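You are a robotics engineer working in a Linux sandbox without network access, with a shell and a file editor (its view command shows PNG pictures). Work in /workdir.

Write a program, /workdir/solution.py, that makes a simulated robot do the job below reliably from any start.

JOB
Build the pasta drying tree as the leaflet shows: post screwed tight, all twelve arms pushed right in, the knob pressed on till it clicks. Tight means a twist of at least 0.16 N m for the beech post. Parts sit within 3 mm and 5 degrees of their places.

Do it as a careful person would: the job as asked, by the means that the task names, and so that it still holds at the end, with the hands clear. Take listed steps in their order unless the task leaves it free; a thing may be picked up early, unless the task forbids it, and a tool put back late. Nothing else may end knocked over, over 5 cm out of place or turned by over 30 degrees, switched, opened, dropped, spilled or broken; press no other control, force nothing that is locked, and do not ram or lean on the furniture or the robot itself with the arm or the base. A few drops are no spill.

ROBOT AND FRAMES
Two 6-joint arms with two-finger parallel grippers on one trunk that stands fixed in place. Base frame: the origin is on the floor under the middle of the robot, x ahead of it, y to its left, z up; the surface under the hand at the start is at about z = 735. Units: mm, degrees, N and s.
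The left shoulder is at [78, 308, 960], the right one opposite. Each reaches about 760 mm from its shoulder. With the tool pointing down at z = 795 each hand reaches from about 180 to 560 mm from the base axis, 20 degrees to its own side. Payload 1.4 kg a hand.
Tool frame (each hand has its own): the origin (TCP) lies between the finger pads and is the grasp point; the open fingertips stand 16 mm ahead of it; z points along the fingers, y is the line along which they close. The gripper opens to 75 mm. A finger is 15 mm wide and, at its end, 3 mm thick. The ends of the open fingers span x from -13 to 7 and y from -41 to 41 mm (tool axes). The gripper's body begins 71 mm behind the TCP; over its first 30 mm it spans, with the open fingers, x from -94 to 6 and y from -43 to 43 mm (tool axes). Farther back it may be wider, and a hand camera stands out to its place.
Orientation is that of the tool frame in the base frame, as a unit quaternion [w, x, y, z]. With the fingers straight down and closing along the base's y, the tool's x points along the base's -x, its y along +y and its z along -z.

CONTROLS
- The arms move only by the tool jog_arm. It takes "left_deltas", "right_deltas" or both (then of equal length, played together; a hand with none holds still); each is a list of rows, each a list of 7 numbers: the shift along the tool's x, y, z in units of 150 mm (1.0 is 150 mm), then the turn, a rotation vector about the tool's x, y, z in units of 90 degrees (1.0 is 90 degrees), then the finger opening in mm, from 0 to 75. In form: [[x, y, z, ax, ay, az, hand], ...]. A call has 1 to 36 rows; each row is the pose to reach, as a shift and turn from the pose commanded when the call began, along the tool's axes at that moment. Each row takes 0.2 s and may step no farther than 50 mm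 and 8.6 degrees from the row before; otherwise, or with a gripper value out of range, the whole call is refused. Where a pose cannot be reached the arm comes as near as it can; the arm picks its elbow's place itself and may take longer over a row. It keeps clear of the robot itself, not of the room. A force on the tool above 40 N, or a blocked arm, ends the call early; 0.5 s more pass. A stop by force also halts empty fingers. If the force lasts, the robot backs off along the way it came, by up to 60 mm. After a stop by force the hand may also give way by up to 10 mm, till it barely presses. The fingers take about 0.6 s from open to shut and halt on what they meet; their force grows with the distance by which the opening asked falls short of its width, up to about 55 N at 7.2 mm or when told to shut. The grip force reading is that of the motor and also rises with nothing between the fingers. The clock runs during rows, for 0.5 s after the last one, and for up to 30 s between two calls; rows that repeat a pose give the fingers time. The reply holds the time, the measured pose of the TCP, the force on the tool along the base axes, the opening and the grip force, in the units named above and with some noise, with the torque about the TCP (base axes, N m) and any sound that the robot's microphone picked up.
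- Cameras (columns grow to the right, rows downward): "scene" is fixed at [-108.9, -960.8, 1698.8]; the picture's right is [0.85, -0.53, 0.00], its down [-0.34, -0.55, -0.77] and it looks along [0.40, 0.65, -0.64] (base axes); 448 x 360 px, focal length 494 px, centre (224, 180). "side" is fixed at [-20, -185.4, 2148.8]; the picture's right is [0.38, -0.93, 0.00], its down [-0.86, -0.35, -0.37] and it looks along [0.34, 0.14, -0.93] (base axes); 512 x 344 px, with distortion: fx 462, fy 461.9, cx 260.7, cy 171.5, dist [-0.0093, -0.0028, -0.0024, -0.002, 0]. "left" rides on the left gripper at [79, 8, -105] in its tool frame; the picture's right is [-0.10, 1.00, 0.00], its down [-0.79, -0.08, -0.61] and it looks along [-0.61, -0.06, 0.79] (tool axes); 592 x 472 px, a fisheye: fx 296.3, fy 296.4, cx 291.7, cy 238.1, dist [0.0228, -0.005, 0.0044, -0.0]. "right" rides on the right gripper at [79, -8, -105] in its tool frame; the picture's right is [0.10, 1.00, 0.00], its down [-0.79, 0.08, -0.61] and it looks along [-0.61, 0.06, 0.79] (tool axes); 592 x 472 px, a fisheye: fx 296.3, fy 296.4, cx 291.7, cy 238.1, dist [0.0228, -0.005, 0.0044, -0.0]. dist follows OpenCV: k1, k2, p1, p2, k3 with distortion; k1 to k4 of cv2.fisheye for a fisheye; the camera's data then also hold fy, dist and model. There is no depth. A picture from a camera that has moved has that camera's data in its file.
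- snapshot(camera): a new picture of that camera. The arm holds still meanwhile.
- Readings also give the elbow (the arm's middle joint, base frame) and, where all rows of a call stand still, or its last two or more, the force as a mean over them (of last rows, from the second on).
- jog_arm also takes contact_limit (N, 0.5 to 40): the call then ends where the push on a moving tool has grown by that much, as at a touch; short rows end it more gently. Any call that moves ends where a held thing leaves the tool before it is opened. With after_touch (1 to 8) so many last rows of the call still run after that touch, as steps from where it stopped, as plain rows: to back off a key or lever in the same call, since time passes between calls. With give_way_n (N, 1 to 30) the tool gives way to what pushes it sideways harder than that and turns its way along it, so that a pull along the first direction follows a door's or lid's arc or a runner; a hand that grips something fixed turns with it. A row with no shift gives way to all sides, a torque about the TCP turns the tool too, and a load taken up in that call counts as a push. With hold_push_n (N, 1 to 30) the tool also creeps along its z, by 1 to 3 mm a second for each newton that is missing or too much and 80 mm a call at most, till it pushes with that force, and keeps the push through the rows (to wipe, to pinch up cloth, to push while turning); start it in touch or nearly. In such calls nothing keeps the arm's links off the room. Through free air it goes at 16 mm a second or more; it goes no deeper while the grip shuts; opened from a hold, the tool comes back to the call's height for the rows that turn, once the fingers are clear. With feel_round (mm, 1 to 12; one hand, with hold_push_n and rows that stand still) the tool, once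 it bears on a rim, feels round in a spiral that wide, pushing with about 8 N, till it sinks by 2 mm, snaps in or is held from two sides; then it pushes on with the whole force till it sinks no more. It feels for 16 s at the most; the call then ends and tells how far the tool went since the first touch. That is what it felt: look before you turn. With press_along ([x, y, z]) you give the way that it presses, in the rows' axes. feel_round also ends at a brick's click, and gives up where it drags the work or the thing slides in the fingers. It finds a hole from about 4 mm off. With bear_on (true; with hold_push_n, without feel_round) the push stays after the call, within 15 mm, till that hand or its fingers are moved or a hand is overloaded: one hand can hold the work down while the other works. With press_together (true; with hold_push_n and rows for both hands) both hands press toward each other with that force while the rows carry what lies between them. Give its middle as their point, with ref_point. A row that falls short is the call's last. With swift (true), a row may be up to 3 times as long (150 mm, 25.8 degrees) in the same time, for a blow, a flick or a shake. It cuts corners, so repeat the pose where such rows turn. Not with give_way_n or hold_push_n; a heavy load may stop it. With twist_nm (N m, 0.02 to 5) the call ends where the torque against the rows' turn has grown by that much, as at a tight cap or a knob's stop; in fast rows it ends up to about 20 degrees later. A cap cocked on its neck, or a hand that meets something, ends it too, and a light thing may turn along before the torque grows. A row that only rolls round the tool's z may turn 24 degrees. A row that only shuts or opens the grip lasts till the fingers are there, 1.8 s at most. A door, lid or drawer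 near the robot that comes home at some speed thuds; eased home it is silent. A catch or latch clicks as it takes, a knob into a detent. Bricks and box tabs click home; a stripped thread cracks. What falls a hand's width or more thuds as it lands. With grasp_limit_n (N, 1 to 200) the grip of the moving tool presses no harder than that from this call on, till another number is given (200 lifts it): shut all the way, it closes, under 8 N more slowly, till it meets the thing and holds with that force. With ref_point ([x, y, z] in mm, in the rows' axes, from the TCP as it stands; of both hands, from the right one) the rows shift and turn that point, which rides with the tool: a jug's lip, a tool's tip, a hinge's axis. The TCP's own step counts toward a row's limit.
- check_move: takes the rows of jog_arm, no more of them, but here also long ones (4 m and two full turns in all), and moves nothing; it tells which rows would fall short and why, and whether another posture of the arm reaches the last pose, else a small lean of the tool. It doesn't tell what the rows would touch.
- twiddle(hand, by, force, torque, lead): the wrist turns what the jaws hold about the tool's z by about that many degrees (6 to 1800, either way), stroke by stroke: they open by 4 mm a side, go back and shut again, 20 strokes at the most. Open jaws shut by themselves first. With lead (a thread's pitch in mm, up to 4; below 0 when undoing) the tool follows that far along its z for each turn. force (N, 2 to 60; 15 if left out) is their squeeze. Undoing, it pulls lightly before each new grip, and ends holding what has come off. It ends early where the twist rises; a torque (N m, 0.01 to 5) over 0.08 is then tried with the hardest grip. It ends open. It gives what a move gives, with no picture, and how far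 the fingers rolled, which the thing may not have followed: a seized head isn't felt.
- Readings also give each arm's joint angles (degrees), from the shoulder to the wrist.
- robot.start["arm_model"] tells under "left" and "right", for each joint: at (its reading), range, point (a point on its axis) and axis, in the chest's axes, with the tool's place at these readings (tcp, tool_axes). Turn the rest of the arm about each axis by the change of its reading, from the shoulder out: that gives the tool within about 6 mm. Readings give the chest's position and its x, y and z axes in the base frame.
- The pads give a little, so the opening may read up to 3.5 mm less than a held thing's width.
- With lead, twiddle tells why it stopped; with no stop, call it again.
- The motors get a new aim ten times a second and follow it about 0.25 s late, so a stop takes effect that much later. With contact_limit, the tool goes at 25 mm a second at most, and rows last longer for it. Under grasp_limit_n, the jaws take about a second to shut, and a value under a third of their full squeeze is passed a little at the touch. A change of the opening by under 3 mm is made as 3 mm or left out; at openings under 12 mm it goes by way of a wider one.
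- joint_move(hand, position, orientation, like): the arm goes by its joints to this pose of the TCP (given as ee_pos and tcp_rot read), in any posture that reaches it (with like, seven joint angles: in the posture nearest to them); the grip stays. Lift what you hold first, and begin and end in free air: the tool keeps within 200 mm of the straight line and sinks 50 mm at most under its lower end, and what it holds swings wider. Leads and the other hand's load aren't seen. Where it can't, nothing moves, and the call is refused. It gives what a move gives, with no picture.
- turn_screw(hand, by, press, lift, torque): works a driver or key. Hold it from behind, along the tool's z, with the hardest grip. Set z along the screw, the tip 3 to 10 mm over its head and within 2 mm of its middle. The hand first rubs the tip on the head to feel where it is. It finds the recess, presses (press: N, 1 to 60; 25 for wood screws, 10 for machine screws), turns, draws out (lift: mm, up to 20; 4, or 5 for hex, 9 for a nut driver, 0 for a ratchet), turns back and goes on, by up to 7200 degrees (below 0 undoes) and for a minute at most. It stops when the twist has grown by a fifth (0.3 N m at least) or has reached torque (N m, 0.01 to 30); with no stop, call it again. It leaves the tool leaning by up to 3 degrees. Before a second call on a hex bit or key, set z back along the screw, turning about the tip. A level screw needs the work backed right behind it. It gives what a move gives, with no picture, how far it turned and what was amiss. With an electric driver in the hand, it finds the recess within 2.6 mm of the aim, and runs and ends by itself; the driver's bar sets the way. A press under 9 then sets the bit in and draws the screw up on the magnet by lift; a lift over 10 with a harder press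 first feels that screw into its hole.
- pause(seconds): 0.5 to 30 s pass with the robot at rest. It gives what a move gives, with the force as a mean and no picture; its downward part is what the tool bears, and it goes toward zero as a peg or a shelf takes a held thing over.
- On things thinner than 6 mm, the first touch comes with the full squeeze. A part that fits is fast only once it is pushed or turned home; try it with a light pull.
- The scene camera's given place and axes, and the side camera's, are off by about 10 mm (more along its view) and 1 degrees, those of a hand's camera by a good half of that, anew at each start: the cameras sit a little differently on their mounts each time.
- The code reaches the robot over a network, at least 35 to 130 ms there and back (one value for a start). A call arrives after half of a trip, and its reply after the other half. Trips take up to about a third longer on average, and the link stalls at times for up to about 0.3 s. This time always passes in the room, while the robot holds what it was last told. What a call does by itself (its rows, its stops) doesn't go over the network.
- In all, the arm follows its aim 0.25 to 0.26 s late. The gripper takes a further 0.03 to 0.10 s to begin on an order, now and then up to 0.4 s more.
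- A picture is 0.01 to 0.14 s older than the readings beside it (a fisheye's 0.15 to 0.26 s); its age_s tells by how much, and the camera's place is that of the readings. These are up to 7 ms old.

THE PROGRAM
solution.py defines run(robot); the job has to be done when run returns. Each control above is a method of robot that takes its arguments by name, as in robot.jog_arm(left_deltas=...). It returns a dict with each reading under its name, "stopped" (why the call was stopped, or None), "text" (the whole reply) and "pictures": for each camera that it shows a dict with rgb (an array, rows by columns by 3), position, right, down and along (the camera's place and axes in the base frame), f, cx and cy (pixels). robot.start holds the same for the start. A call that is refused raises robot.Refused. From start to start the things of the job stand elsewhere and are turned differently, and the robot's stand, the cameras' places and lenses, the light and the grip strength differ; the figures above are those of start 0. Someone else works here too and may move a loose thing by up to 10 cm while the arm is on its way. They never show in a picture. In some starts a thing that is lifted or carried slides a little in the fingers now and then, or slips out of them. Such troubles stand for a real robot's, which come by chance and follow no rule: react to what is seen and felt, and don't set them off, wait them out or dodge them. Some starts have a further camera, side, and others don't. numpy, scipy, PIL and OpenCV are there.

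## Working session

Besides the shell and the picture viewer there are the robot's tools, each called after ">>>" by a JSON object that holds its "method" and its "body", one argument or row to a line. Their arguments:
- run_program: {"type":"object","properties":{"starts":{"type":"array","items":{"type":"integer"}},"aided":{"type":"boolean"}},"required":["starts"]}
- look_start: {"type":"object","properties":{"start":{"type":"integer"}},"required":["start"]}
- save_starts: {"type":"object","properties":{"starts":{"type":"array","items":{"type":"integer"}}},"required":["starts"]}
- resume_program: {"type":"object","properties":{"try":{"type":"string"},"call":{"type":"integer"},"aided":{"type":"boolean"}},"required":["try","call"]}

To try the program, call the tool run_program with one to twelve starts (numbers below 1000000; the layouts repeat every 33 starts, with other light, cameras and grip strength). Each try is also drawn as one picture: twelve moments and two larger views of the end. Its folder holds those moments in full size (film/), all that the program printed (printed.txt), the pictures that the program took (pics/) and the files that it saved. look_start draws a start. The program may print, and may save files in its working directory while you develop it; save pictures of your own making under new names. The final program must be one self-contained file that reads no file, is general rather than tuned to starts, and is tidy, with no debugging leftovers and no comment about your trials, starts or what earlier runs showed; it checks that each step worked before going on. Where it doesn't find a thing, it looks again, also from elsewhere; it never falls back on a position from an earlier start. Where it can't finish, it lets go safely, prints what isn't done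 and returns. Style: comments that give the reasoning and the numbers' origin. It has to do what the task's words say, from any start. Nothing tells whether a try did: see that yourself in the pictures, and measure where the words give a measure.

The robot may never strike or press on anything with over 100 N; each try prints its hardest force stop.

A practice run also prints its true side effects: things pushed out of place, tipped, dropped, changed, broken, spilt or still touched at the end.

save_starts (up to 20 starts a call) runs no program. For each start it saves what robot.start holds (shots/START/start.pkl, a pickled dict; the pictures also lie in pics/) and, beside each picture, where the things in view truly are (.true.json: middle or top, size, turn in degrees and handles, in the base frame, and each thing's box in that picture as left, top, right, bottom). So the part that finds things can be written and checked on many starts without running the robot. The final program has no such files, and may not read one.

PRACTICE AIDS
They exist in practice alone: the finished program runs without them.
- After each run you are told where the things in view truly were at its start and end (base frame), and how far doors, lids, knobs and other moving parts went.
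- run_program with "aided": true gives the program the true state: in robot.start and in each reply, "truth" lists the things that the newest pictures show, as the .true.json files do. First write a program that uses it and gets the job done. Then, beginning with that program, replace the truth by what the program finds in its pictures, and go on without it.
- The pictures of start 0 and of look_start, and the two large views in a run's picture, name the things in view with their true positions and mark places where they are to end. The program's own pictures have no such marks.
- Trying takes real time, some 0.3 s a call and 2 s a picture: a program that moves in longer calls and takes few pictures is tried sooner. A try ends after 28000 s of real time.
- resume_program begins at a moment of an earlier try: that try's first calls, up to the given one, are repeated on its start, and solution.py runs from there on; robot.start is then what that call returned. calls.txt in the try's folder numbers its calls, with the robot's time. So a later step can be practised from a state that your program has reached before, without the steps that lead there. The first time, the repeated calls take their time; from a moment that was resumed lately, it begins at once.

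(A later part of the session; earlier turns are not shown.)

```bash
cd /workdir && W=175 ./lg.sh 022_start61 241 256 'see |TRUTH' | head -30; W=175 ./lg.sh 022_start99 280 286 'see |TRUTH'; python3 - <<'E'
import json,numpy as np
for l in open('/workdir/runs/022_start61/calls.jsonl'):
    c=json.loads(l)
    if 240<c['n']<258 and c['r'].get('truth'):
        th=c['r']['truth']; th=th['things'] if isinstance(th,dict) else th
        print(c['n'],[(t['centre'],t['yaw'],t['tilt']) for t in th if t['name']=='dowel arm' and t['centre'][2]>915 and t['centre'][1]>-60])
E
```

```text
[241] play l rows=3 t=425.9 at [419.4 36.9 938.7] lag [-1.8 -6.9 1.2 -1.7 0.2 -1.2] F [3.6 1.9 0.3] w 10.7 
[241] play r rows=3 t=425.9 at [369.7 -166.8 938.3] lag [1.2 6.1 0.9 1.8 -0.4 1.2] F [0.8 -2.1 0.4] w 10.8 
[242] play l rows=9 t=428.5 at [407. 73. 983.6] lag [-1. 1.4 -0. -0.2 0.1 -0.3] F [0.2 -0.9 -1.] w 28.6 
[242] play r rows=9 t=428.5 at [341.4 -191.9 983.3] lag [-1.2 -1.1 0.1 0.1 0.1 0.3] F [-1. 0.7 -0.7] w 28.8 
[243] left in [0.9148936170212766, 0.83710407239819] [0.02 -0.03 -15.98]
[244] left in [0.9335324869305451, 0.8723404255319149] [0.07 0.6 -16.77]
[244] level done [398.94 -65.5 759.28] 16.53
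[244] CHECKPOINT fit_level4
[244] plan dowel 77.64 ('left', ([270. , 465. , 740.5]), ([-0., 0., -1.]), ([0., 0., -1.]))
[245] play r rows=11 t=431.9 at [256.3 -438.2 1042.2] lag [-1.8 -1.9 -0.7 -0.1 0.4 -0.7] F [-1.9 0.7 -1.6] w 28.8 
[246] play l rows=11 t=435.0 at [337.6 142.3 831.2] lag [0.4 -0.5 -4.2 0.2 -0.4 0.3] F [-1.6 1.1 -0.1] w 28.6 
[248] play l rows=6 t=437.0 at [351.8 133.3 771.3] lag [-14.2 8.6 -4.3 2.1 3.2 0.1] F [1.2 0.2 4.1] w 28.6 [('the left forearm leant on something, up to 13 N', '')]
[249] play l rows=5 t=438.6 at [348. 136.3 768.2] lag [-24.6 14.2 -4.4 3.5 5.7 0.1] F [-0.9 1.3 6.9] w 28.6 [('the left forearm leant on something, up to 18 N', '')]
[250] play l rows=4 t=440.0 at [342.7 140.1 766.9] lag [-29.4 16. -2.9 4.1 6.7 -0.1] F [0. 2.1 8.5] w 28.6 [('the left forearm leant on something, up to 22 N', '')]
[251] play l rows=2 t=441.0 at [340.3 141.2 766.7] lag [-32. 16.7 -2. 4.1 7.1 -0.2] F [1.6 1.9 8.2] w 28.6 [('the left forearm leant on something, up to 22 N', '')]
[252] play l rows=2 t=442.2 at [339.7 142. 766.6] lag [-31.3 15.9 -1.9 3.9 7. -0.4] F [2.3 0.7 11.3] w 10.7 {'grasp_limit_n': 200} [('the left forearm leant on something, up t
[253] play l rows=4 t=443.6 at [309.1 156.6 807.8] lag [0.4 0.6 1.5 0.1 0.2 -0.1] F [0.2 0.6 -1.7] w 10.7 [('the left forearm leant on something, up to 17 N', '')]
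[255] play l rows=11 t=446.5 at [268.2 366.1 788.7] lag [1.9 -0.2 -0.4 -0.1 -0.4 -0.] F [1.5 -0.1 -1.3] w 10.7 
[256] play l rows=10 t=449.1 at [271.3 365.8 753.5] lag [0.5 -0. -1.1 -0.1 -0.6 0.1] F [-1. 0.1 2.3] w 10.7 
[280] play l rows=6 t=465.0 at [352.9 101.1 984.8] lag [0.2 -3.1 -0.2 -0.5 0.6 -0.4] F [-3.6 4.5 0.8] w 10.8 
[280] tip left [-2.4 -0.66 -16.72] 16
[280] entered
[281] play l rows=5 t=466.6 at [354.3 97.8 985.9] lag [5.7 -31.4 18.3 -7.2 -2.6 -4.4] F [-7.5 12.6 0.5] w 10.8 
[281] play r rows=5 t=466.6 at [415.1 -101.1 985.1] lag [-14.5 24. 7.3 5.6 2. 5.5] F [2.3 -6.5 -0.4] w 10.8 
[281] pressed [20.27 20.44]
[282] play l rows=3 t=467.8 at [353.5 100.2 984.3] lag [1.5 -7.7 2.3 -1.8 -0.6 -0.7] F [-3.9 4.7 1.7] w 10.8 
[282] play r rows=3 t=467.8 at [415.9 -102.9 984.5] lag [-3.8 5.2 0.5 1.2 0.7 1.2] F [0.3 -0.5 0.4] w 10.8 
[283] play l rows=9 t=470.4 at [315.6 121.3 1025.5] lag [0.8 2.1 -0.2 0.2 0.1 0.1] F [0.5 0.6 -2.1] w 28.8 
[283] play r rows=9 t=470.4 at [398. -142.6 1024.3] lag [-0.2 -0.3 1.2 0. 0.2 0.1] F [-0.6 0. -1.8] w 28.8 
[284] left in [0.8753096614368291, 0.9281961471103327] [0.22 -0.55 -14.86]
[285] left in [0.9179528838342811, 0.9454545454545454] [0.04 0.39 -17.17]
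[285] level done [387.83 1.09 758.32] 47.01
[285] CHECKPOINT press_knob6
[285] plan knob -inf None
[285] plan knob 88.0 ('left', ([387.03, 1.21, 1028.32]), ([0.32, -0.55, -0.78]), ([0.31, -0.55, -0.78]))
[286] play r rows=13 t=474.2 at [257.5 -440.1 1041.6] lag [0.3 -0.6 -0.7 0. 0.5 -0.3] F [-2.8 2. -2.3] w 28.8 
241 [([417.0, 13.0, 931.0], -104.0, 24)]
242 [([418.0, 13.0, 928.0], -104.0, 23)]
243 [([418.0, 13.0, 928.0], -104.0, 23)]
244 [([418.0, 13.0, 928.0], -104.0, 23)]
245 [([418.0, 13.0, 928.0], -104.0, 23)]
246 [([418.0, 13.0, 928.0], -104.0, 23)]
247 [([418.0, 13.0, 928.0], -104.0, 23)]
248 [([421.0, 12.0, 922.0], -107.0, 22)]
249 [([421.0, 14.0, 921.0], -106.0, 25)]
250 [([421.0, 15.0, 919.0], -106.0, 27)]
251 [([420.0, 14.0, 919.0], -106.0, 27)]
252 [([420.0, 15.0, 918.0], -106.0, 27)]
253 [([413.0, 18.0, 927.0], -99.0, 26)]
254 [([413.0, 18.0, 927.0], -99.0, 26)]
255 [([413.0, 18.0, 927.0], -99.0, 25)]
256 [([413.0, 18.0, 927.0], -99.0, 25)]
257 [([413.0, 18.0, 927.0], -99.0, 25)]
```

```bash
cd /workdir && grep -l "leant\|struck\|bumped" runs/*/dbg.txt | while read f; do echo "$f $(grep -c leant $f) $(grep leant $f | head -1 | sed 's/lag.*\[(/ /' | cut -c1-150)"; done; python3 - <<'E'
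import json,glob,collections,re
C=collections.Counter()
for f in glob.glob('/workdir/runs/0[12]*/calls.jsonl'):
    for l in open(f):
        c=json.loads(l)
        for k in c['r']:
            if not k.startswith(('left_','right_','chest','left j','right j')): C[re.sub(r'[-\d.]+','#',k)[:70]]+=1
for k,n in C.most_common(40): print(n,k)
E
```

```text
runs/018_start28/dbg.txt 6 [259] play l rows=6 t=462.4 at [351.5 136.1 769.9]  'the left forearm leant on something, up to 13 N', '')]
runs/022_start61/dbg.txt 6 [248] play l rows=6 t=437.0 at [351.8 133.3 771.3]  'the left forearm leant on something, up to 13 N', '')]
26470 pictures
26468 stopped
26468 text
25784 truth
17118 time_s
8671 taken
921 stops so far
393 every row is in reach
147 right hand would fall short
140 left hand would fall short
80 arm_model
53 heard
38 stopped in row # (right hand)
37 right hand out of reach, approached as far as the arm can
17 left hand out of reach, approached as far as the arm can
12 the left forearm leant on something, up to # N
5 stopped in row # (left hand)
2 refused
```

```bash
cd /workdir && python3 mont.py v/m.png 2 1 runs/022_start61/film/08_373s.png runs/022_start61/film/09_462s.png start0/pics/000_scene.png start0/pics/000_side.png; python3 -c "
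from PIL import Image; print(Image.open('/workdir/v/m.png').size)"
```

```text
(1280, 800)
```

View /workdir/v/m.png

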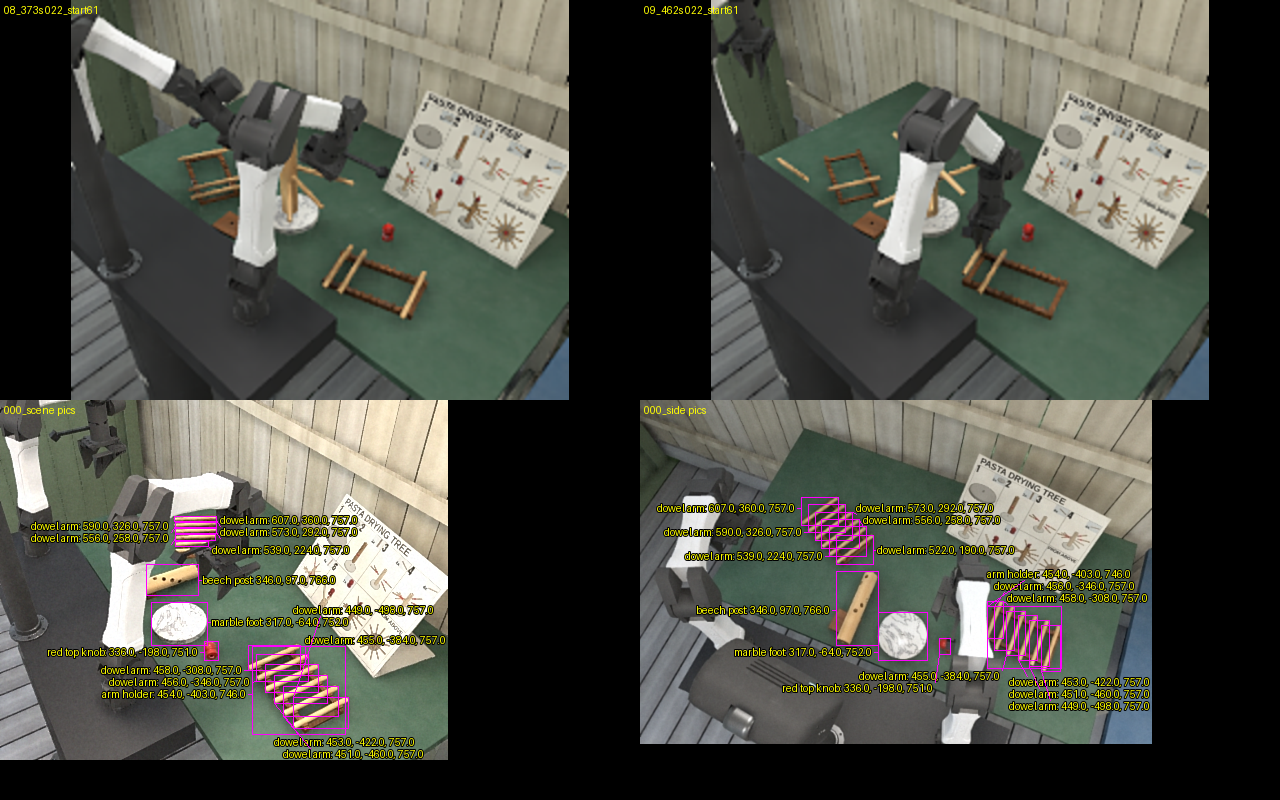

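```bash
cd /workdir && cat > /tmp/t61.py <<'E'
import sys,glob,numpy as np,json
sys.path.insert(0,'/workdir'); import replay
g=replay.load(''); G=type('G',(),g)
for d,n0 in (('022_start61',244),('018_start28',None)):
  d='/workdir/runs/'+d
  g['DBG']['robot']=None
  N=[int(f.split('ck_')[-1].split('_')[0]) for f in glob.glob(d+'/ck_*fit_level4*')]
  job=g['restore'](open(glob.glob(d+f'/ck_{min(N)}_fit*')[0],'rb').read()); arm=job.arms[0]
  for l in open(d+'/calls.jsonl'):
    c=json.loads(l)
    if min(N)<c['n']<min(N)+12 and c['name']=='jog_arm' and 'left_deltas' in c['kw']:
        job.note(c['r']); tool,points,axes=g['chain'](1,arm.q+arm.bend(arm.q)); B=arm.base()
        P=g['carry'](B,points); link=np.column_stack([axes[4],axes[3],np.cross(axes[4],axes[3])])
        th=c['r']['truth']; th=th['things'] if isinstance(th,dict) else th
        post=np.array([t['centre'] for t in th if t['name']=='beech post'][0],float) if any(t['name']=='beech post' for t in th) else None
        out=[]
        for t in th:
            if t['name']=='dowel arm' and t['centre'][2]>890 and t['centre'][1]>-60:
                ce=np.array(t['centre'],float); hole=np.r_[job.tree.pose[:2,3],0]; u=g['unit']((ce-hole)*[1,1,0]); lv=round((ce[2]-850)/24)
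                piv=hole+13*u+[0,0,859+24*lv]; end=ce+75*g['unit'](ce-piv)
                out.append((lv,(link.T@(end-P[4])).round(),(tool[:3,:3].T@(end-P[4])).round()))
        print(c['n'],'leant' in str(c['r'].keys()),'room',job.clearance(arm,arm.q[None],job.dowels,29,False,()).round(1),'q',arm.q.round(),out[-1:] if len(out)<2 else [o for o in out if np.linalg.norm(o[1])<110])
E
python3 /tmp/t61.py; ls runs/022_start61/pics | sed -n 1,4p
```

```text
246 False room [9.1] q [ 30.  29. 103.  49.  91.   3.] [(3, array([ 69.,  -5., -72.]), array([-69.,  -7.,  72.]))]
248 True room [5.5] q [ 30.  36. 108.  34.  91.   4.] [(3, array([ 68.,  -4., -32.]), array([-67.,  -7.,  32.]))]
249 True room [8.2] q [ 30.  36. 108.  34.  91.   4.] [(3, array([ 69.,  -2., -29.]), array([-69.,  -6.,  29.]))]
250 True room [8.5] q [ 30.  37. 108.  35.  91.   4.] [(3, array([ 70.,  -3., -29.]), array([-70.,  -6.,  29.]))]
251 True room [8.3] q [ 30.  37. 108.  36.  92.   4.] [(3, array([ 70.,  -3., -27.]), array([-70.,  -7.,  27.]))]
252 True room [8.] q [ 30.  37. 108.  36.  92.   4.] [(3, array([ 70.,  -3., -29.]), array([-70.,  -7.,  29.]))]
253 True room [30.4] q [ 30.  32. 107.  50.  92.   4.] [(3, array([ 73.,  -2., -34.]), array([-73.,  -6.,  34.]))]
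255 False room [37.5] q [ -6.   7. 147.  28.  90. -96.] []
257 False room [1.1] q [ 29.  29. 104.  48.  91.   3.] [(3, array([ 61.,  -9., -68.]), array([-60., -11.,  68.]))]
259 True room [1.5] q [ 29.  36. 108.  34.  91.   3.] [(3, array([ 62.,  -8., -30.]), array([-62., -11.,  30.]))]
260 True room [1.3] q [ 29.  36. 108.  35.  91.   3.] [(3, array([ 64.,  -7., -28.]), array([-64., -10.,  28.]))]
261 True room [4.3] q [ 29.  36. 108.  35.  91.   3.] [(3, array([ 66.,  -7., -27.]), array([-66., -10.,  27.]))]
262 True room [6.2] q [ 29.  36. 108.  36.  91.   3.] [(3, array([ 65.,  -7., -26.]), array([-65., -10.,  26.]))]
263 True room [6.] q [ 29.  36. 108.  37.  91.   4.] [(3, array([ 66.,  -8., -28.]), array([-65., -11.,  28.]))]
264 True room [23.] q [ 29.  32. 106.  50.  91.   4.] [(3, array([ 69.,  -7., -35.]), array([-68., -10.,  35.]))]
266 False room [38.5] q [ -8.   7. 146.  28.  90. -97.] []
000_left.json
000_left.png
000_right.json
000_right.png
```

```bash
cd /workdir && cat > t_body.py <<'E'
"""draws the other arm's balls on hand pictures that show its wrist from the side"""
import sys,glob,numpy as np,json,cv2,os
import replay
from PIL import Image
g=replay.load(''); G=type('G',(),g); cand=[]
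for d in sorted(glob.glob('/workdir/runs/022*')):
    g['DBG']['robot']=None
    job=g['restore'](open(glob.glob(d+'/ck_*press_knob*')[0],'rb').read())
    F=replay.Fake(d,0,g)
    for c in F.L:
        if c['name']=='jog_arm': job.note(c['r'])
        if c['name']!='snapshot': continue
        cam=c['kw']['camera']; arm=job.arms[cam=='right']; other=job.other(arm); p=c['r']['pictures'][cam]
        tool,points,axes=g['chain'](other.side,other.q+other.bend(other.q)); W=g['carry'](other.base(),points)
        C=arm.camera(); loc=g['carry'](g['inv'](C),W[4]); ang=g['between'](loc,G.Z); dist=np.linalg.norm(loc)
        side=abs(g['unit'](W[4]-g['place'](C))@axes[3])
        if ang<50 and dist<420: cand.append((side-ang/150-dist/1500,d,c['n'],F.P[tuple(p['position'])][0],p,C,job.true_balls(other,other.q[None],job.hand_balls(other,load=False)),W,axes))
cand.sort(key=lambda c:-c[0]); seen=set(); out=[]
for s,d,n,f,p,C,(cen,rad),W,axes in cand:
    if d in seen: continue
    seen.add(d); im=cv2.resize((255*(np.array(Image.open(f).convert('RGB'))/255)**.6).astype(np.uint8),None,fx=2,fy=2,interpolation=cv2.INTER_CUBIC)
    v=G.View.__new__(G.View); v.focal=np.array([p['f'],p['fy']]); v.centre=np.array([p['cx'],p['cy']]); v.dist=p['dist']
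    for at,r in zip(cen[0],rad):
        if r<14: continue
        ring=at+r*g['heading'](np.arange(0,361,10))@g['along'](at-g['place'](C))[:3,:3].T
        cv2.polylines(im,[(v.project(C,ring)*2).astype(np.int32)],0,(255,255,0),1)
    for k in (0,25,50,75,100):
        cv2.circle(im,tuple((v.project(C,(W[4]+k*axes[4]*(1 if axes[4]@(W[4]-W[2])>0 else -1))[None])[0]*2).astype(int)),3,(255,0,0),-1)
    u=(v.project(C,W[4][None])[0]*2).astype(int); im=np.pad(im,((330,330),(330,330),(0,0))); out.append(im[u[1]+50:u[1]+610,u[0]+50:u[0]+610]); print(os.path.basename(d),n,round(s,2))
    if len(out)==6: break
Image.fromarray(np.vstack([np.hstack(out[:3]),np.hstack(out[3:6])])).save('/workdir/v/m.png')
E
python3 t_body.py
```

```text
022_start29 113 0.64
022_start44 123 0.59
022_start45 80 0.58
022_start61 436 0.42
022_start39 333 0.4
022_start48 306 0.39
```

View /workdir/v/m.png

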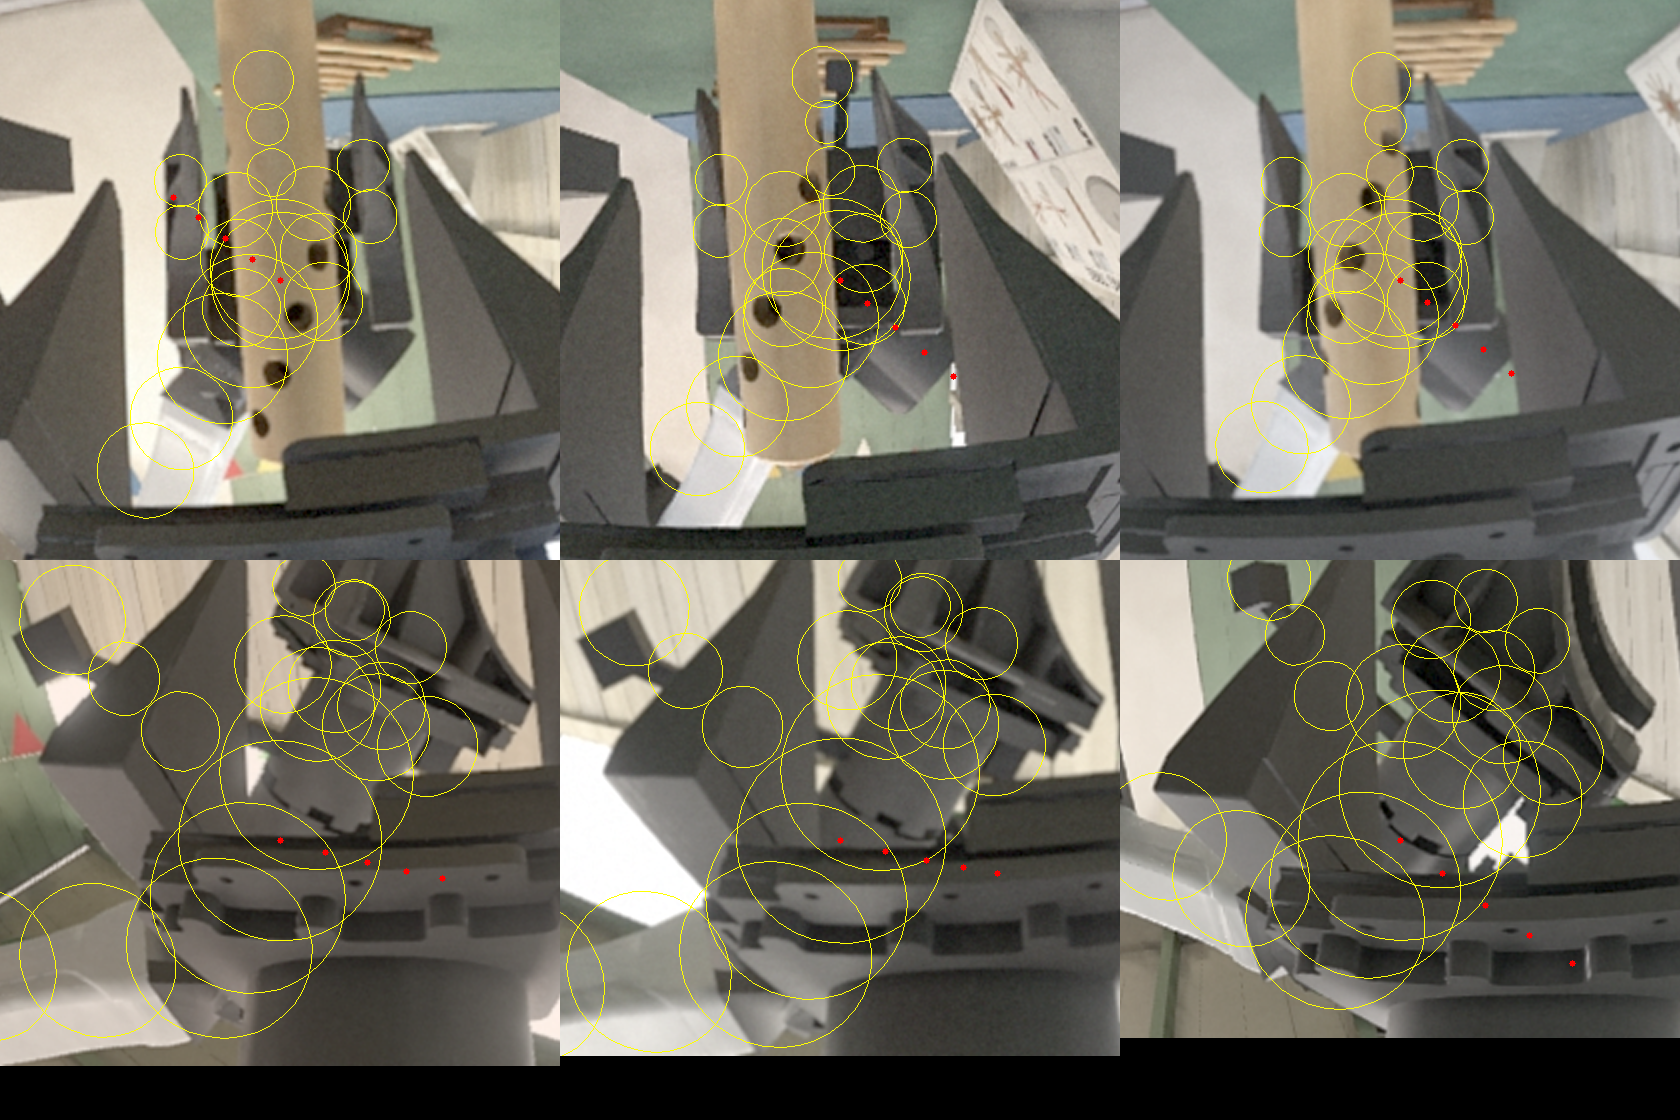

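```bash
cd /workdir && python3 - <<'E'
from sub import sub
sub(3,'''SIGHT_BALLS =''','''LINK_RADII = np.array([39, 48, 48, 40, 40])     # round the wrist's motor, the link behind it and the forearm
SIGHT_BALLS =''')
sub(3,'''        tool, points, _ = chain(arm.side, q + (arm.error[OFFSET] if rough else arm.bend(q.mean(0))))
        links = [points[:, 3] + t * (points[:, k] - points[:, 3]) for k, t in ((4, 0.5), (2, 0), (2, 0.25), (2, 0.5))]
        centres = np.concatenate([carry(tool, hand[:, :3]), np.stack(links, 1)], 1)
        return carry(arm.base(), centres), np.r_[hand[:, 3], 48, 48, 40, 40]''',
'''        tool, points, axes = chain(arm.side, q + (arm.error[OFFSET] if rough else arm.bend(q.mean(0))))
        links = [points[:, 4] + 58 * arm.side * axes[:, 4]]
        links += [points[:, 3] + t * (points[:, k] - points[:, 3]) for k, t in ((4, 0.5), (2, 0), (2, 0.25), (2, 0.5))]
        centres = np.concatenate([carry(tool, hand[:, :3]), np.stack(links, 1)], 1)
        return carry(arm.base(), centres), np.r_[hand[:, 3], LINK_RADII]''')
sub(3,'''        doubt = np.r_[4 * (hand[:, 2] < -70), 0, 0, 0, 0]       # what 2 degrees do to the gripper's body
''','''        # Behind the fingers, an error of 2 degrees makes 4 mm.
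        doubt = (4 + self.shyness) * np.r_[hand[:, 2] < -70, LINK_RADII > 0]
''')
sub(3,'''len(r) - 4 for r''','''len(r) - len(LINK_RADII) for r''')
sub(3,'''        self.stopped, self.heard = None, ""
''','''        self.shyness = 0.0                      # mm more room, after a hand or wrist has met something
        self.stopped, self.heard, self.leant = None, "", False
''')
sub(3,'''            self.stopped = reply["stopped"]
''','''            self.stopped, self.leant = reply["stopped"], any("leant on" in key for key in reply)
''')
sub(4,'''        if not self.play(moves):
            raise Mishap("a hand met something on its way to a grasp")
''','''        self.shyness = 0.0
        if not self.play(moves) or self.leant:
            self.shyness = 12.0
            raise Mishap("a hand met something on its way to a grasp")
''')
sub(6,'''            self.variety = 0.8 * max(0, failures - 1)
''','''            self.variety, self.shyness = 0.8 * max(0, failures - 1), self.shyness / 1.5
''')
# the final check of the arms
sub(5,'''GONE = 0.35 ''','''# Where the shut fingers push, z out of them: their flat edge under the camera, or the back of either.
PUSH_FACES = [along(X, [6, 0, -2])] + [along([0, way, 0.17], [-5, 5.6 * way, -2]) for way in (1, -1)]
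PROUD = 1.5                                     # an arm that stands out farther is pushed in again
CHECKS = 4                                      # how often at the most the arms are looked over
GONE = 0.35 ''')
sub(5,'''        self.spot = None  ''','''        self.fitted = []                        # and those that are
        self.checks, self.proud = CHECKS, {}    # the checks still due, and what the last one found amiss
        self.spot = None  ''')
sub(5,'''        """Looks over the whole table, and searches anew for whatever is not where it was."""''',
'''        """Looks over the whole table, searches anew for whatever is not where it was, and returns the pictures."""''')
sub(5,'''            self.spot = self.work_spot([self.knob, self.post])

''','''            self.spot = self.work_spot([self.knob, self.post])
        return views

''')
sub(6,'''            self.dowels.remove(dowel)
            self.retire(dowel)
        self.level += 1
        dbg("level done", place(tree.pose), wrap(self.facing(), 180))  #D
''','''            self.dowels.remove(dowel)
            self.fitted.append(dowel)
            self.retire(dowel)
        self.level += 1
        dbg("level done", place(tree.pose), wrap(self.facing(), 180))  #D

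    def measure_arms(self, views):
        """For each hole, how far its arm stands out; infinite where no arm is seen."""
        tree, whole = self.tree, self.tree.frame
        tree.frame = whole[len(self.fitted):]   # for these fits each arm counts as a thing of its own
        self.things += self.fitted
        for hole, dowel in zip(HOLES, self.fitted):
            self.put(dowel, tree.pose @ in_hole(*hole, HOLE_DEPTH - 2), np.ones(6) / 4)
            self.loosen(dowel, [0, 0, 4, 2, 0.6, 0], dowel.pose)
        fits = self.review(views, tree, *self.fitted)[1:]
        self.retire(*self.fitted)
        tree.frame = whole
        return {hole: place(inv(tree.pose @ in_hole(*hole)) @ dowel.pose)[2] if fit > GONE else np.inf
                for hole, dowel, fit in zip(HOLES, self.fitted, fits)}

    def push_in(self, hole, force):
        """Pushes an arm's end with the side of the shut fingers, where the wrist is softest.

        The push rises a little: pressed down against its hole, the arm would wedge.
        """
        def pushers():
            end = self.tree.pose @ in_hole(*hole) @ END_FOR_END
            return (np.concatenate([end @ frame(spin(2, np.arange(-75, 76, 15))) @ inv(face) for face in PUSH_FACES]),
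                    unit(end[:3, 2] + 0.2 * Z))

        tools, way = pushers()
        scores = np.array([np.minimum(*(self.ease(arm, shifted(tools, -back * way), [], 0) for back in (10, 35)))
                           - 10 * tools[:, 2, 2] for arm in self.arms])
        dbg("push", hole, scores.max(1), scores.argmax(1))  #D
        if scores.max() == -np.inf:
            return
        arm, best = self.arms[scores.max(1).argmax()], scores.max(0).argmax()
        self.rest(self.other(arm))
        self.travel({arm: arm.reading_for(shifted(tools[best], -35 * way))}, 0)
        self.sight(arm)
        tools, way = pushers()
        path = paced(self.line(arm, tools[best]), GENTLE)
        push = [pushing(arm, path[-1], part * force * way) for part in (0.3, 0.6, 1, 1, 1, 0.5)]
        self.play({arm: [(q, 0) for q in [*path, *push, *path[::-2]]]})

    def check_arms(self):
        """The arms sit loosely and may creep out as the tree is handled, so they are looked over again."""
        self.checks -= 1
        out = self.measure_arms(self.survey())
        dbg("arms out", np.array(list(out.values())).round(1))  #D
        self.proud = {hole: by for hole, by in out.items() if by > PROUD}
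        self.checks *= bool(self.proud)
        for hole, by in self.proud.items():
            if self.checks and by < HOLE_DEPTH:     # the first push is below the 3.7 N that tip the tree
                self.push_in(hole, CHECKS + 2 - self.checks)
''')
sub(6,'''        self.capped = True
''','''        self.capped, self.checks = True, CHECKS
''')
sub(6,'''                 (not self.capped,''','''                 (self.checks, self.check_arms, "the arms were not looked over"),
                 (not self.capped,''')
sub(6,'''        lacks = [lack for _, lack in self.steps_left()]
''','''        lacks = [lack for _, lack in self.steps_left()]
        lacks += [f"an arm of level {level + 1} is not seen to be right in" for level, _ in self.proud]
''')
E
cat > t_arms.py <<'E'
"""t_arms.py runs..: at each recorded survey with arms fitted, the measured stand-out against the truth"""
import sys,os,glob,re,numpy as np,replay,json
for d in sys.argv[1:]:
    d=os.path.abspath(d); L=open(d+'/dbg.txt').read()
    for m in re.finditer(r'\[(\d+)\] CHECKPOINT (fit_level[1-5]|press_knob6)',L):
        n=int(m[1]); g=replay.load(d); G=type('G',(),g); F=replay.Fake(d,n-12,g)
        snaps=[c for c in F.L if c['n']<=n and c['name']=='snapshot']
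        if len(snaps)<8: continue
        g['DBG']['robot']=None; job=g['restore'](open(glob.glob(d+f'/ck_{n}_{m[2]}*')[0],'rb').read())
        if any(job.held(a) for a in job.arms): pass
        views=[]
        from PIL import Image
        for c in snaps:
            cam=c['kw']['camera']; p=c['r']['pictures'][cam]; p['rgb']=np.array(Image.open(F.P[tuple(p['position'])][0]).convert('RGB')); views.append(G.View(job.arms[cam=='right'],p))
        job.fitted=[job.add('dowel',G.DOWEL) for _ in range(2*job.level)]; job.retire(*job.fitted); job.shyness=0
        fits=[]; rv=job.review
        job.review=lambda *a:(fits.append(rv(*a)),fits[-1])[1]
        out=job.measure_arms(views)
        T={}
        for c in snaps:
            th=c['r']['truth']; th=th['things'] if isinstance(th,dict) else th
            for t in th: T[t['name'],tuple(t['centre'])]=t
        post=np.array([k[1] for k in T if k[0]=='beech post'][0]); D=np.array([k[1] for k in T if k[0]=='dowel arm'])
        true=[np.hypot(*(D[np.linalg.norm(D-G.middle(f.pose),axis=1).argmin()]-post)[:2])-79 for f in job.fitted]
        print(os.path.basename(d),n,'out',np.array(list(out.values())).round(1),'true',np.round(true,1),'fit',fits[0][1:].min().round(2),flush=True)
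E
python3 t_arms.py runs/022* runs/021* runs/020* runs/018* runs/017* runs/016*
```

```text
022_start59 292 out [0.5 0.3 0.1 0.8 0.5 1.8] true [-0.2  0.7 -0.4  1.   0.1  1.3] fit 0.76
021_start21 274 out [ 1.3  1.5  3.5  1.8  1.2 -1.1] true [1.1 0.7 2.6 0.1 1.2 0.1] fit 0.83
020_start25 239 out [1.  1.2] true [0.3 0.3] fit 0.96
020_start25 345 out [0.7 1.3 0.8 1.2 1.1 1.  0.6 1.6] true [0.8 0.6 0.1 0.1 0.2 0.9 0.6 0.6] fit 0.9
020_start25 359 out [1.2 1.2 1.  1.  1.2 1.2 1.2 1.3] true [0.8 0.6 0.1 0.1 0.2 0.9 0.6 0.6] fit 0.92
020_start25 516 out [1.4 1.6 1.4 1.3 1.3 0.3 2.1 2.5 2.4 0.9] true [ 0.6 -0.4  1.2  0.4  0.7  0.4  0.3  1.1  0.1  0.2] fit 0.48
020_start25 541 out [2.  1.5 1.3 1.1 0.9 0.2 3.  1.8 1.5 1.3] true [ 0.6 -0.4  1.2  0.4  0.7  0.4  0.3  1.1  0.1  0.2] fit 0.82
018_start28 374 out [1.6 1.3 1.5 0.9 1.5 1.5 2.  4.8] true [ 0.1  0.3  0.4  0.1  0.2 -0.3  1.3  4.4] fit 0.92
018_start28 469 out [2.  1.6 1.6 2.  1.4 0.9 1.8 5.9 1.3 1.5] true [ 0.9  0.2  0.4  0.3  1.1 -0.2  0.2  4.7  0.1  0.3] fit 0.74
017_start13 354 out [-0.9  1.6  0.9  3.1] true [ 0.2  0.9 -0.4  0.6] fit 0.91
017_start13 514 out [0.3 0.8 0.7 1.  0.9 1.4] true [0.1 1.4 0.2 0.3 0.4 0.6] fit 0.83
017_start13 610 out [0.5 0.9 1.3 1.8 0.2 0.6] true [0.1 1.4 0.2 0.3 0.4 0.6] fit 0.85
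017_start13 706 out [ 0.5  0.8  1.7 -1.1  0.7  0.6] true [0.1 1.4 0.2 1.  0.4 0.6] fit 0.81
017_start13 807 out [ 1.5  1.5  0.8  1.5  2.1 -0.3] true [0.1 1.4 0.2 1.  0.4 0.6] fit 0.85
017_start13 911 out [1.5 0.3 1.9 1.5 0.9 1.5] true [0.1 1.4 0.2 1.  0.4 0.6] fit 0.85
017_start2 325 out [-0.9  1.9  2.5  1.5] true [ 1.2 -0.4  1.2  0.3] fit 0.92
017_start2 489 out [1.5 0.8 1.4 0.9 1.4 1.5 0.7 0.9] true [ 0.2  1.4 -0.2  1.   0.2  0.5  0.3  1. ] fit 0.85
017_start2 503 out [ 1.5  0.9  1.5  0.7  1.6  1.3 -0.4 -0. ] true [ 0.2  1.4 -0.2  1.   0.2  0.5  0.3  1. ] fit 0.87
017_start2 517 out [1.6 1.  1.3 1.  1.5 1.5 0.9 0.6] true [ 0.2  1.4 -0.2  1.   0.2  0.5  0.3  1. ] fit 0.85
017_start2 531 out [ 1.5  0.7  1.4  1.   1.5  1.6  0.7 -0.5] true [ 0.2  1.4 -0.2  1.   0.2  0.5  0.3  1. ] fit 0.9
017_start2 545 out [ 1.5  0.9  1.   1.   1.2  1.2  0.1 -1.2] true [ 0.2  1.4 -0.2  1.   0.2  0.5  0.3  1. ] fit 0.86
017_start26 354 out [1.2 0.8] true [0.3 0.1] fit 0.97
017_start26 460 out [1.1 1.2] true [0.3 0.1] fit 0.97
017_start26 519 out [0.9 1.4] true [0.2 0.3] fit 0.95
017_start26 541 out [ 1. inf] true [0.9 1.8] fit 0.0
017_start7 464 out [ 1.6  0.5  0.9  1.4  1.5  1.1 -0.2  2.1  1.5  1.9 -1.1  1.6] true [1.  0.4 0.1 0.4 0.7 0.7 0.9 0.2 0.6 0.1 0.7 0.1] fit 0.64
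016_start2 333 out [ 1.4 -0.2  0.9  1.1] true [ 0.6  0.2  0.3 -0.1] fit 0.95
016_start2 349 out [ 1.3 -0.4  0.9  1. ] true [ 0.6  0.2  0.3 -0.1] fit 0.93
016_start2 365 out [1.3 0.8 1.  1.2] true [ 0.6  0.2  0.3 -0.1] fit 0.92
016_start2 381 out [ 1.4 -0.7  0.7  0.8] true [ 0.6  0.2  0.3 -0.1] fit 0.93
016_start2 400 out [1.6 0.6 1.3 1.2] true [ 0.6  0.2  0.3 -0.1] fit 0.93
016_start4 279 out [0.7 1.1 0.7 0.1] true [ 0.2  0.2  0.6 -0.1] fit 0.94
016_start4 361 out [0.6 1.4 0.8 1.9] true [-0.5  0.9 -0.7  1. ] fit 0.96
016_start4 446 out [0.6 1.1 0.7 1.7] true [ 1.2 -0.4  0.7  1. ] fit 0.93
016_start4 530 out [0.7 1.  0.9 1.9] true [0.  0.6 0.5 1.1] fit 0.94
016_start4 618 out [0.7 0.9 0.7 1.9] true [1.  0.  0.3 0.5] fit 0.95
```

```bash
cd /workdir && ls && wc -l src/*.py
```

```text
build.py
cal0.py
cal1.py
cal2.py
cal2_1.pkl
cal2_22.pkl
cal2_28.pkl
cal2_29.pkl
cal2_3.pkl
cal2_9.pkl
cal3.py
cal4.py
cal5.py
cal_0.pkl
cal_23.pkl
cal_26.pkl
cal_33.pkl
cal_66.pkl
cal_7.pkl
devwrap.py
e1.py
e2.py
e3.py
e4.py
e5.py
e6.py
e7.py
ee.py
ent.py
ent2.py
fakebot.py
fit0.py
geo.py
go.py
h1.py
h2.py
h3.py
harness.py
hh.sh
hs.sh
kin.py
lag.py
lagplot.py
lay.py
lg.sh
lib0.py
mont.py
moved.py
pic.py
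pics
plot.py
rect.py
replay.py
runs
seat.py
shots
solution.py
src
src_v1
src_v10
src_v2
src_v3
src_v4
src_v5
src_v6
src_v7
src_v8
src_v9
start0
stiff.py
stiff2.py
sub.py
summ.py
sv.py
t_arms.py
t_bar.py
t_bias.py
t_body.py
t_ck.py
t_clip.py
t_cmp.py
t_col.py
t_crowd.py
t_dim.py
t_draw.py
t_est.py
t_face.py
t_fing.py
t_fing2.py
t_fing3.py
t_flip.py
t_foot.py
t_gain.py
t_jam.py
t_kin.py
t_knob.py
t_lag.py
t_leaf.py
t_lined.py
t_meet.py
t_noise.py
t_one.py
t_reach.py
t_reach2.py
t_review.py
t_seat.py
t_seat2.py
t_spot.py
t_stick.py
t_survey.py
t_sv.py
t_track.py
v
vis0.py
    29 src/dev_head.py
    37 src/dev_tail.py
   205 src/p1_base.py
   697 src/p2_vision.py
   333 src/p3_motion.py
   237 src/p4_job.py
   512 src/p5_post.py
   425 src/p6_arms.py
  2475 total
```

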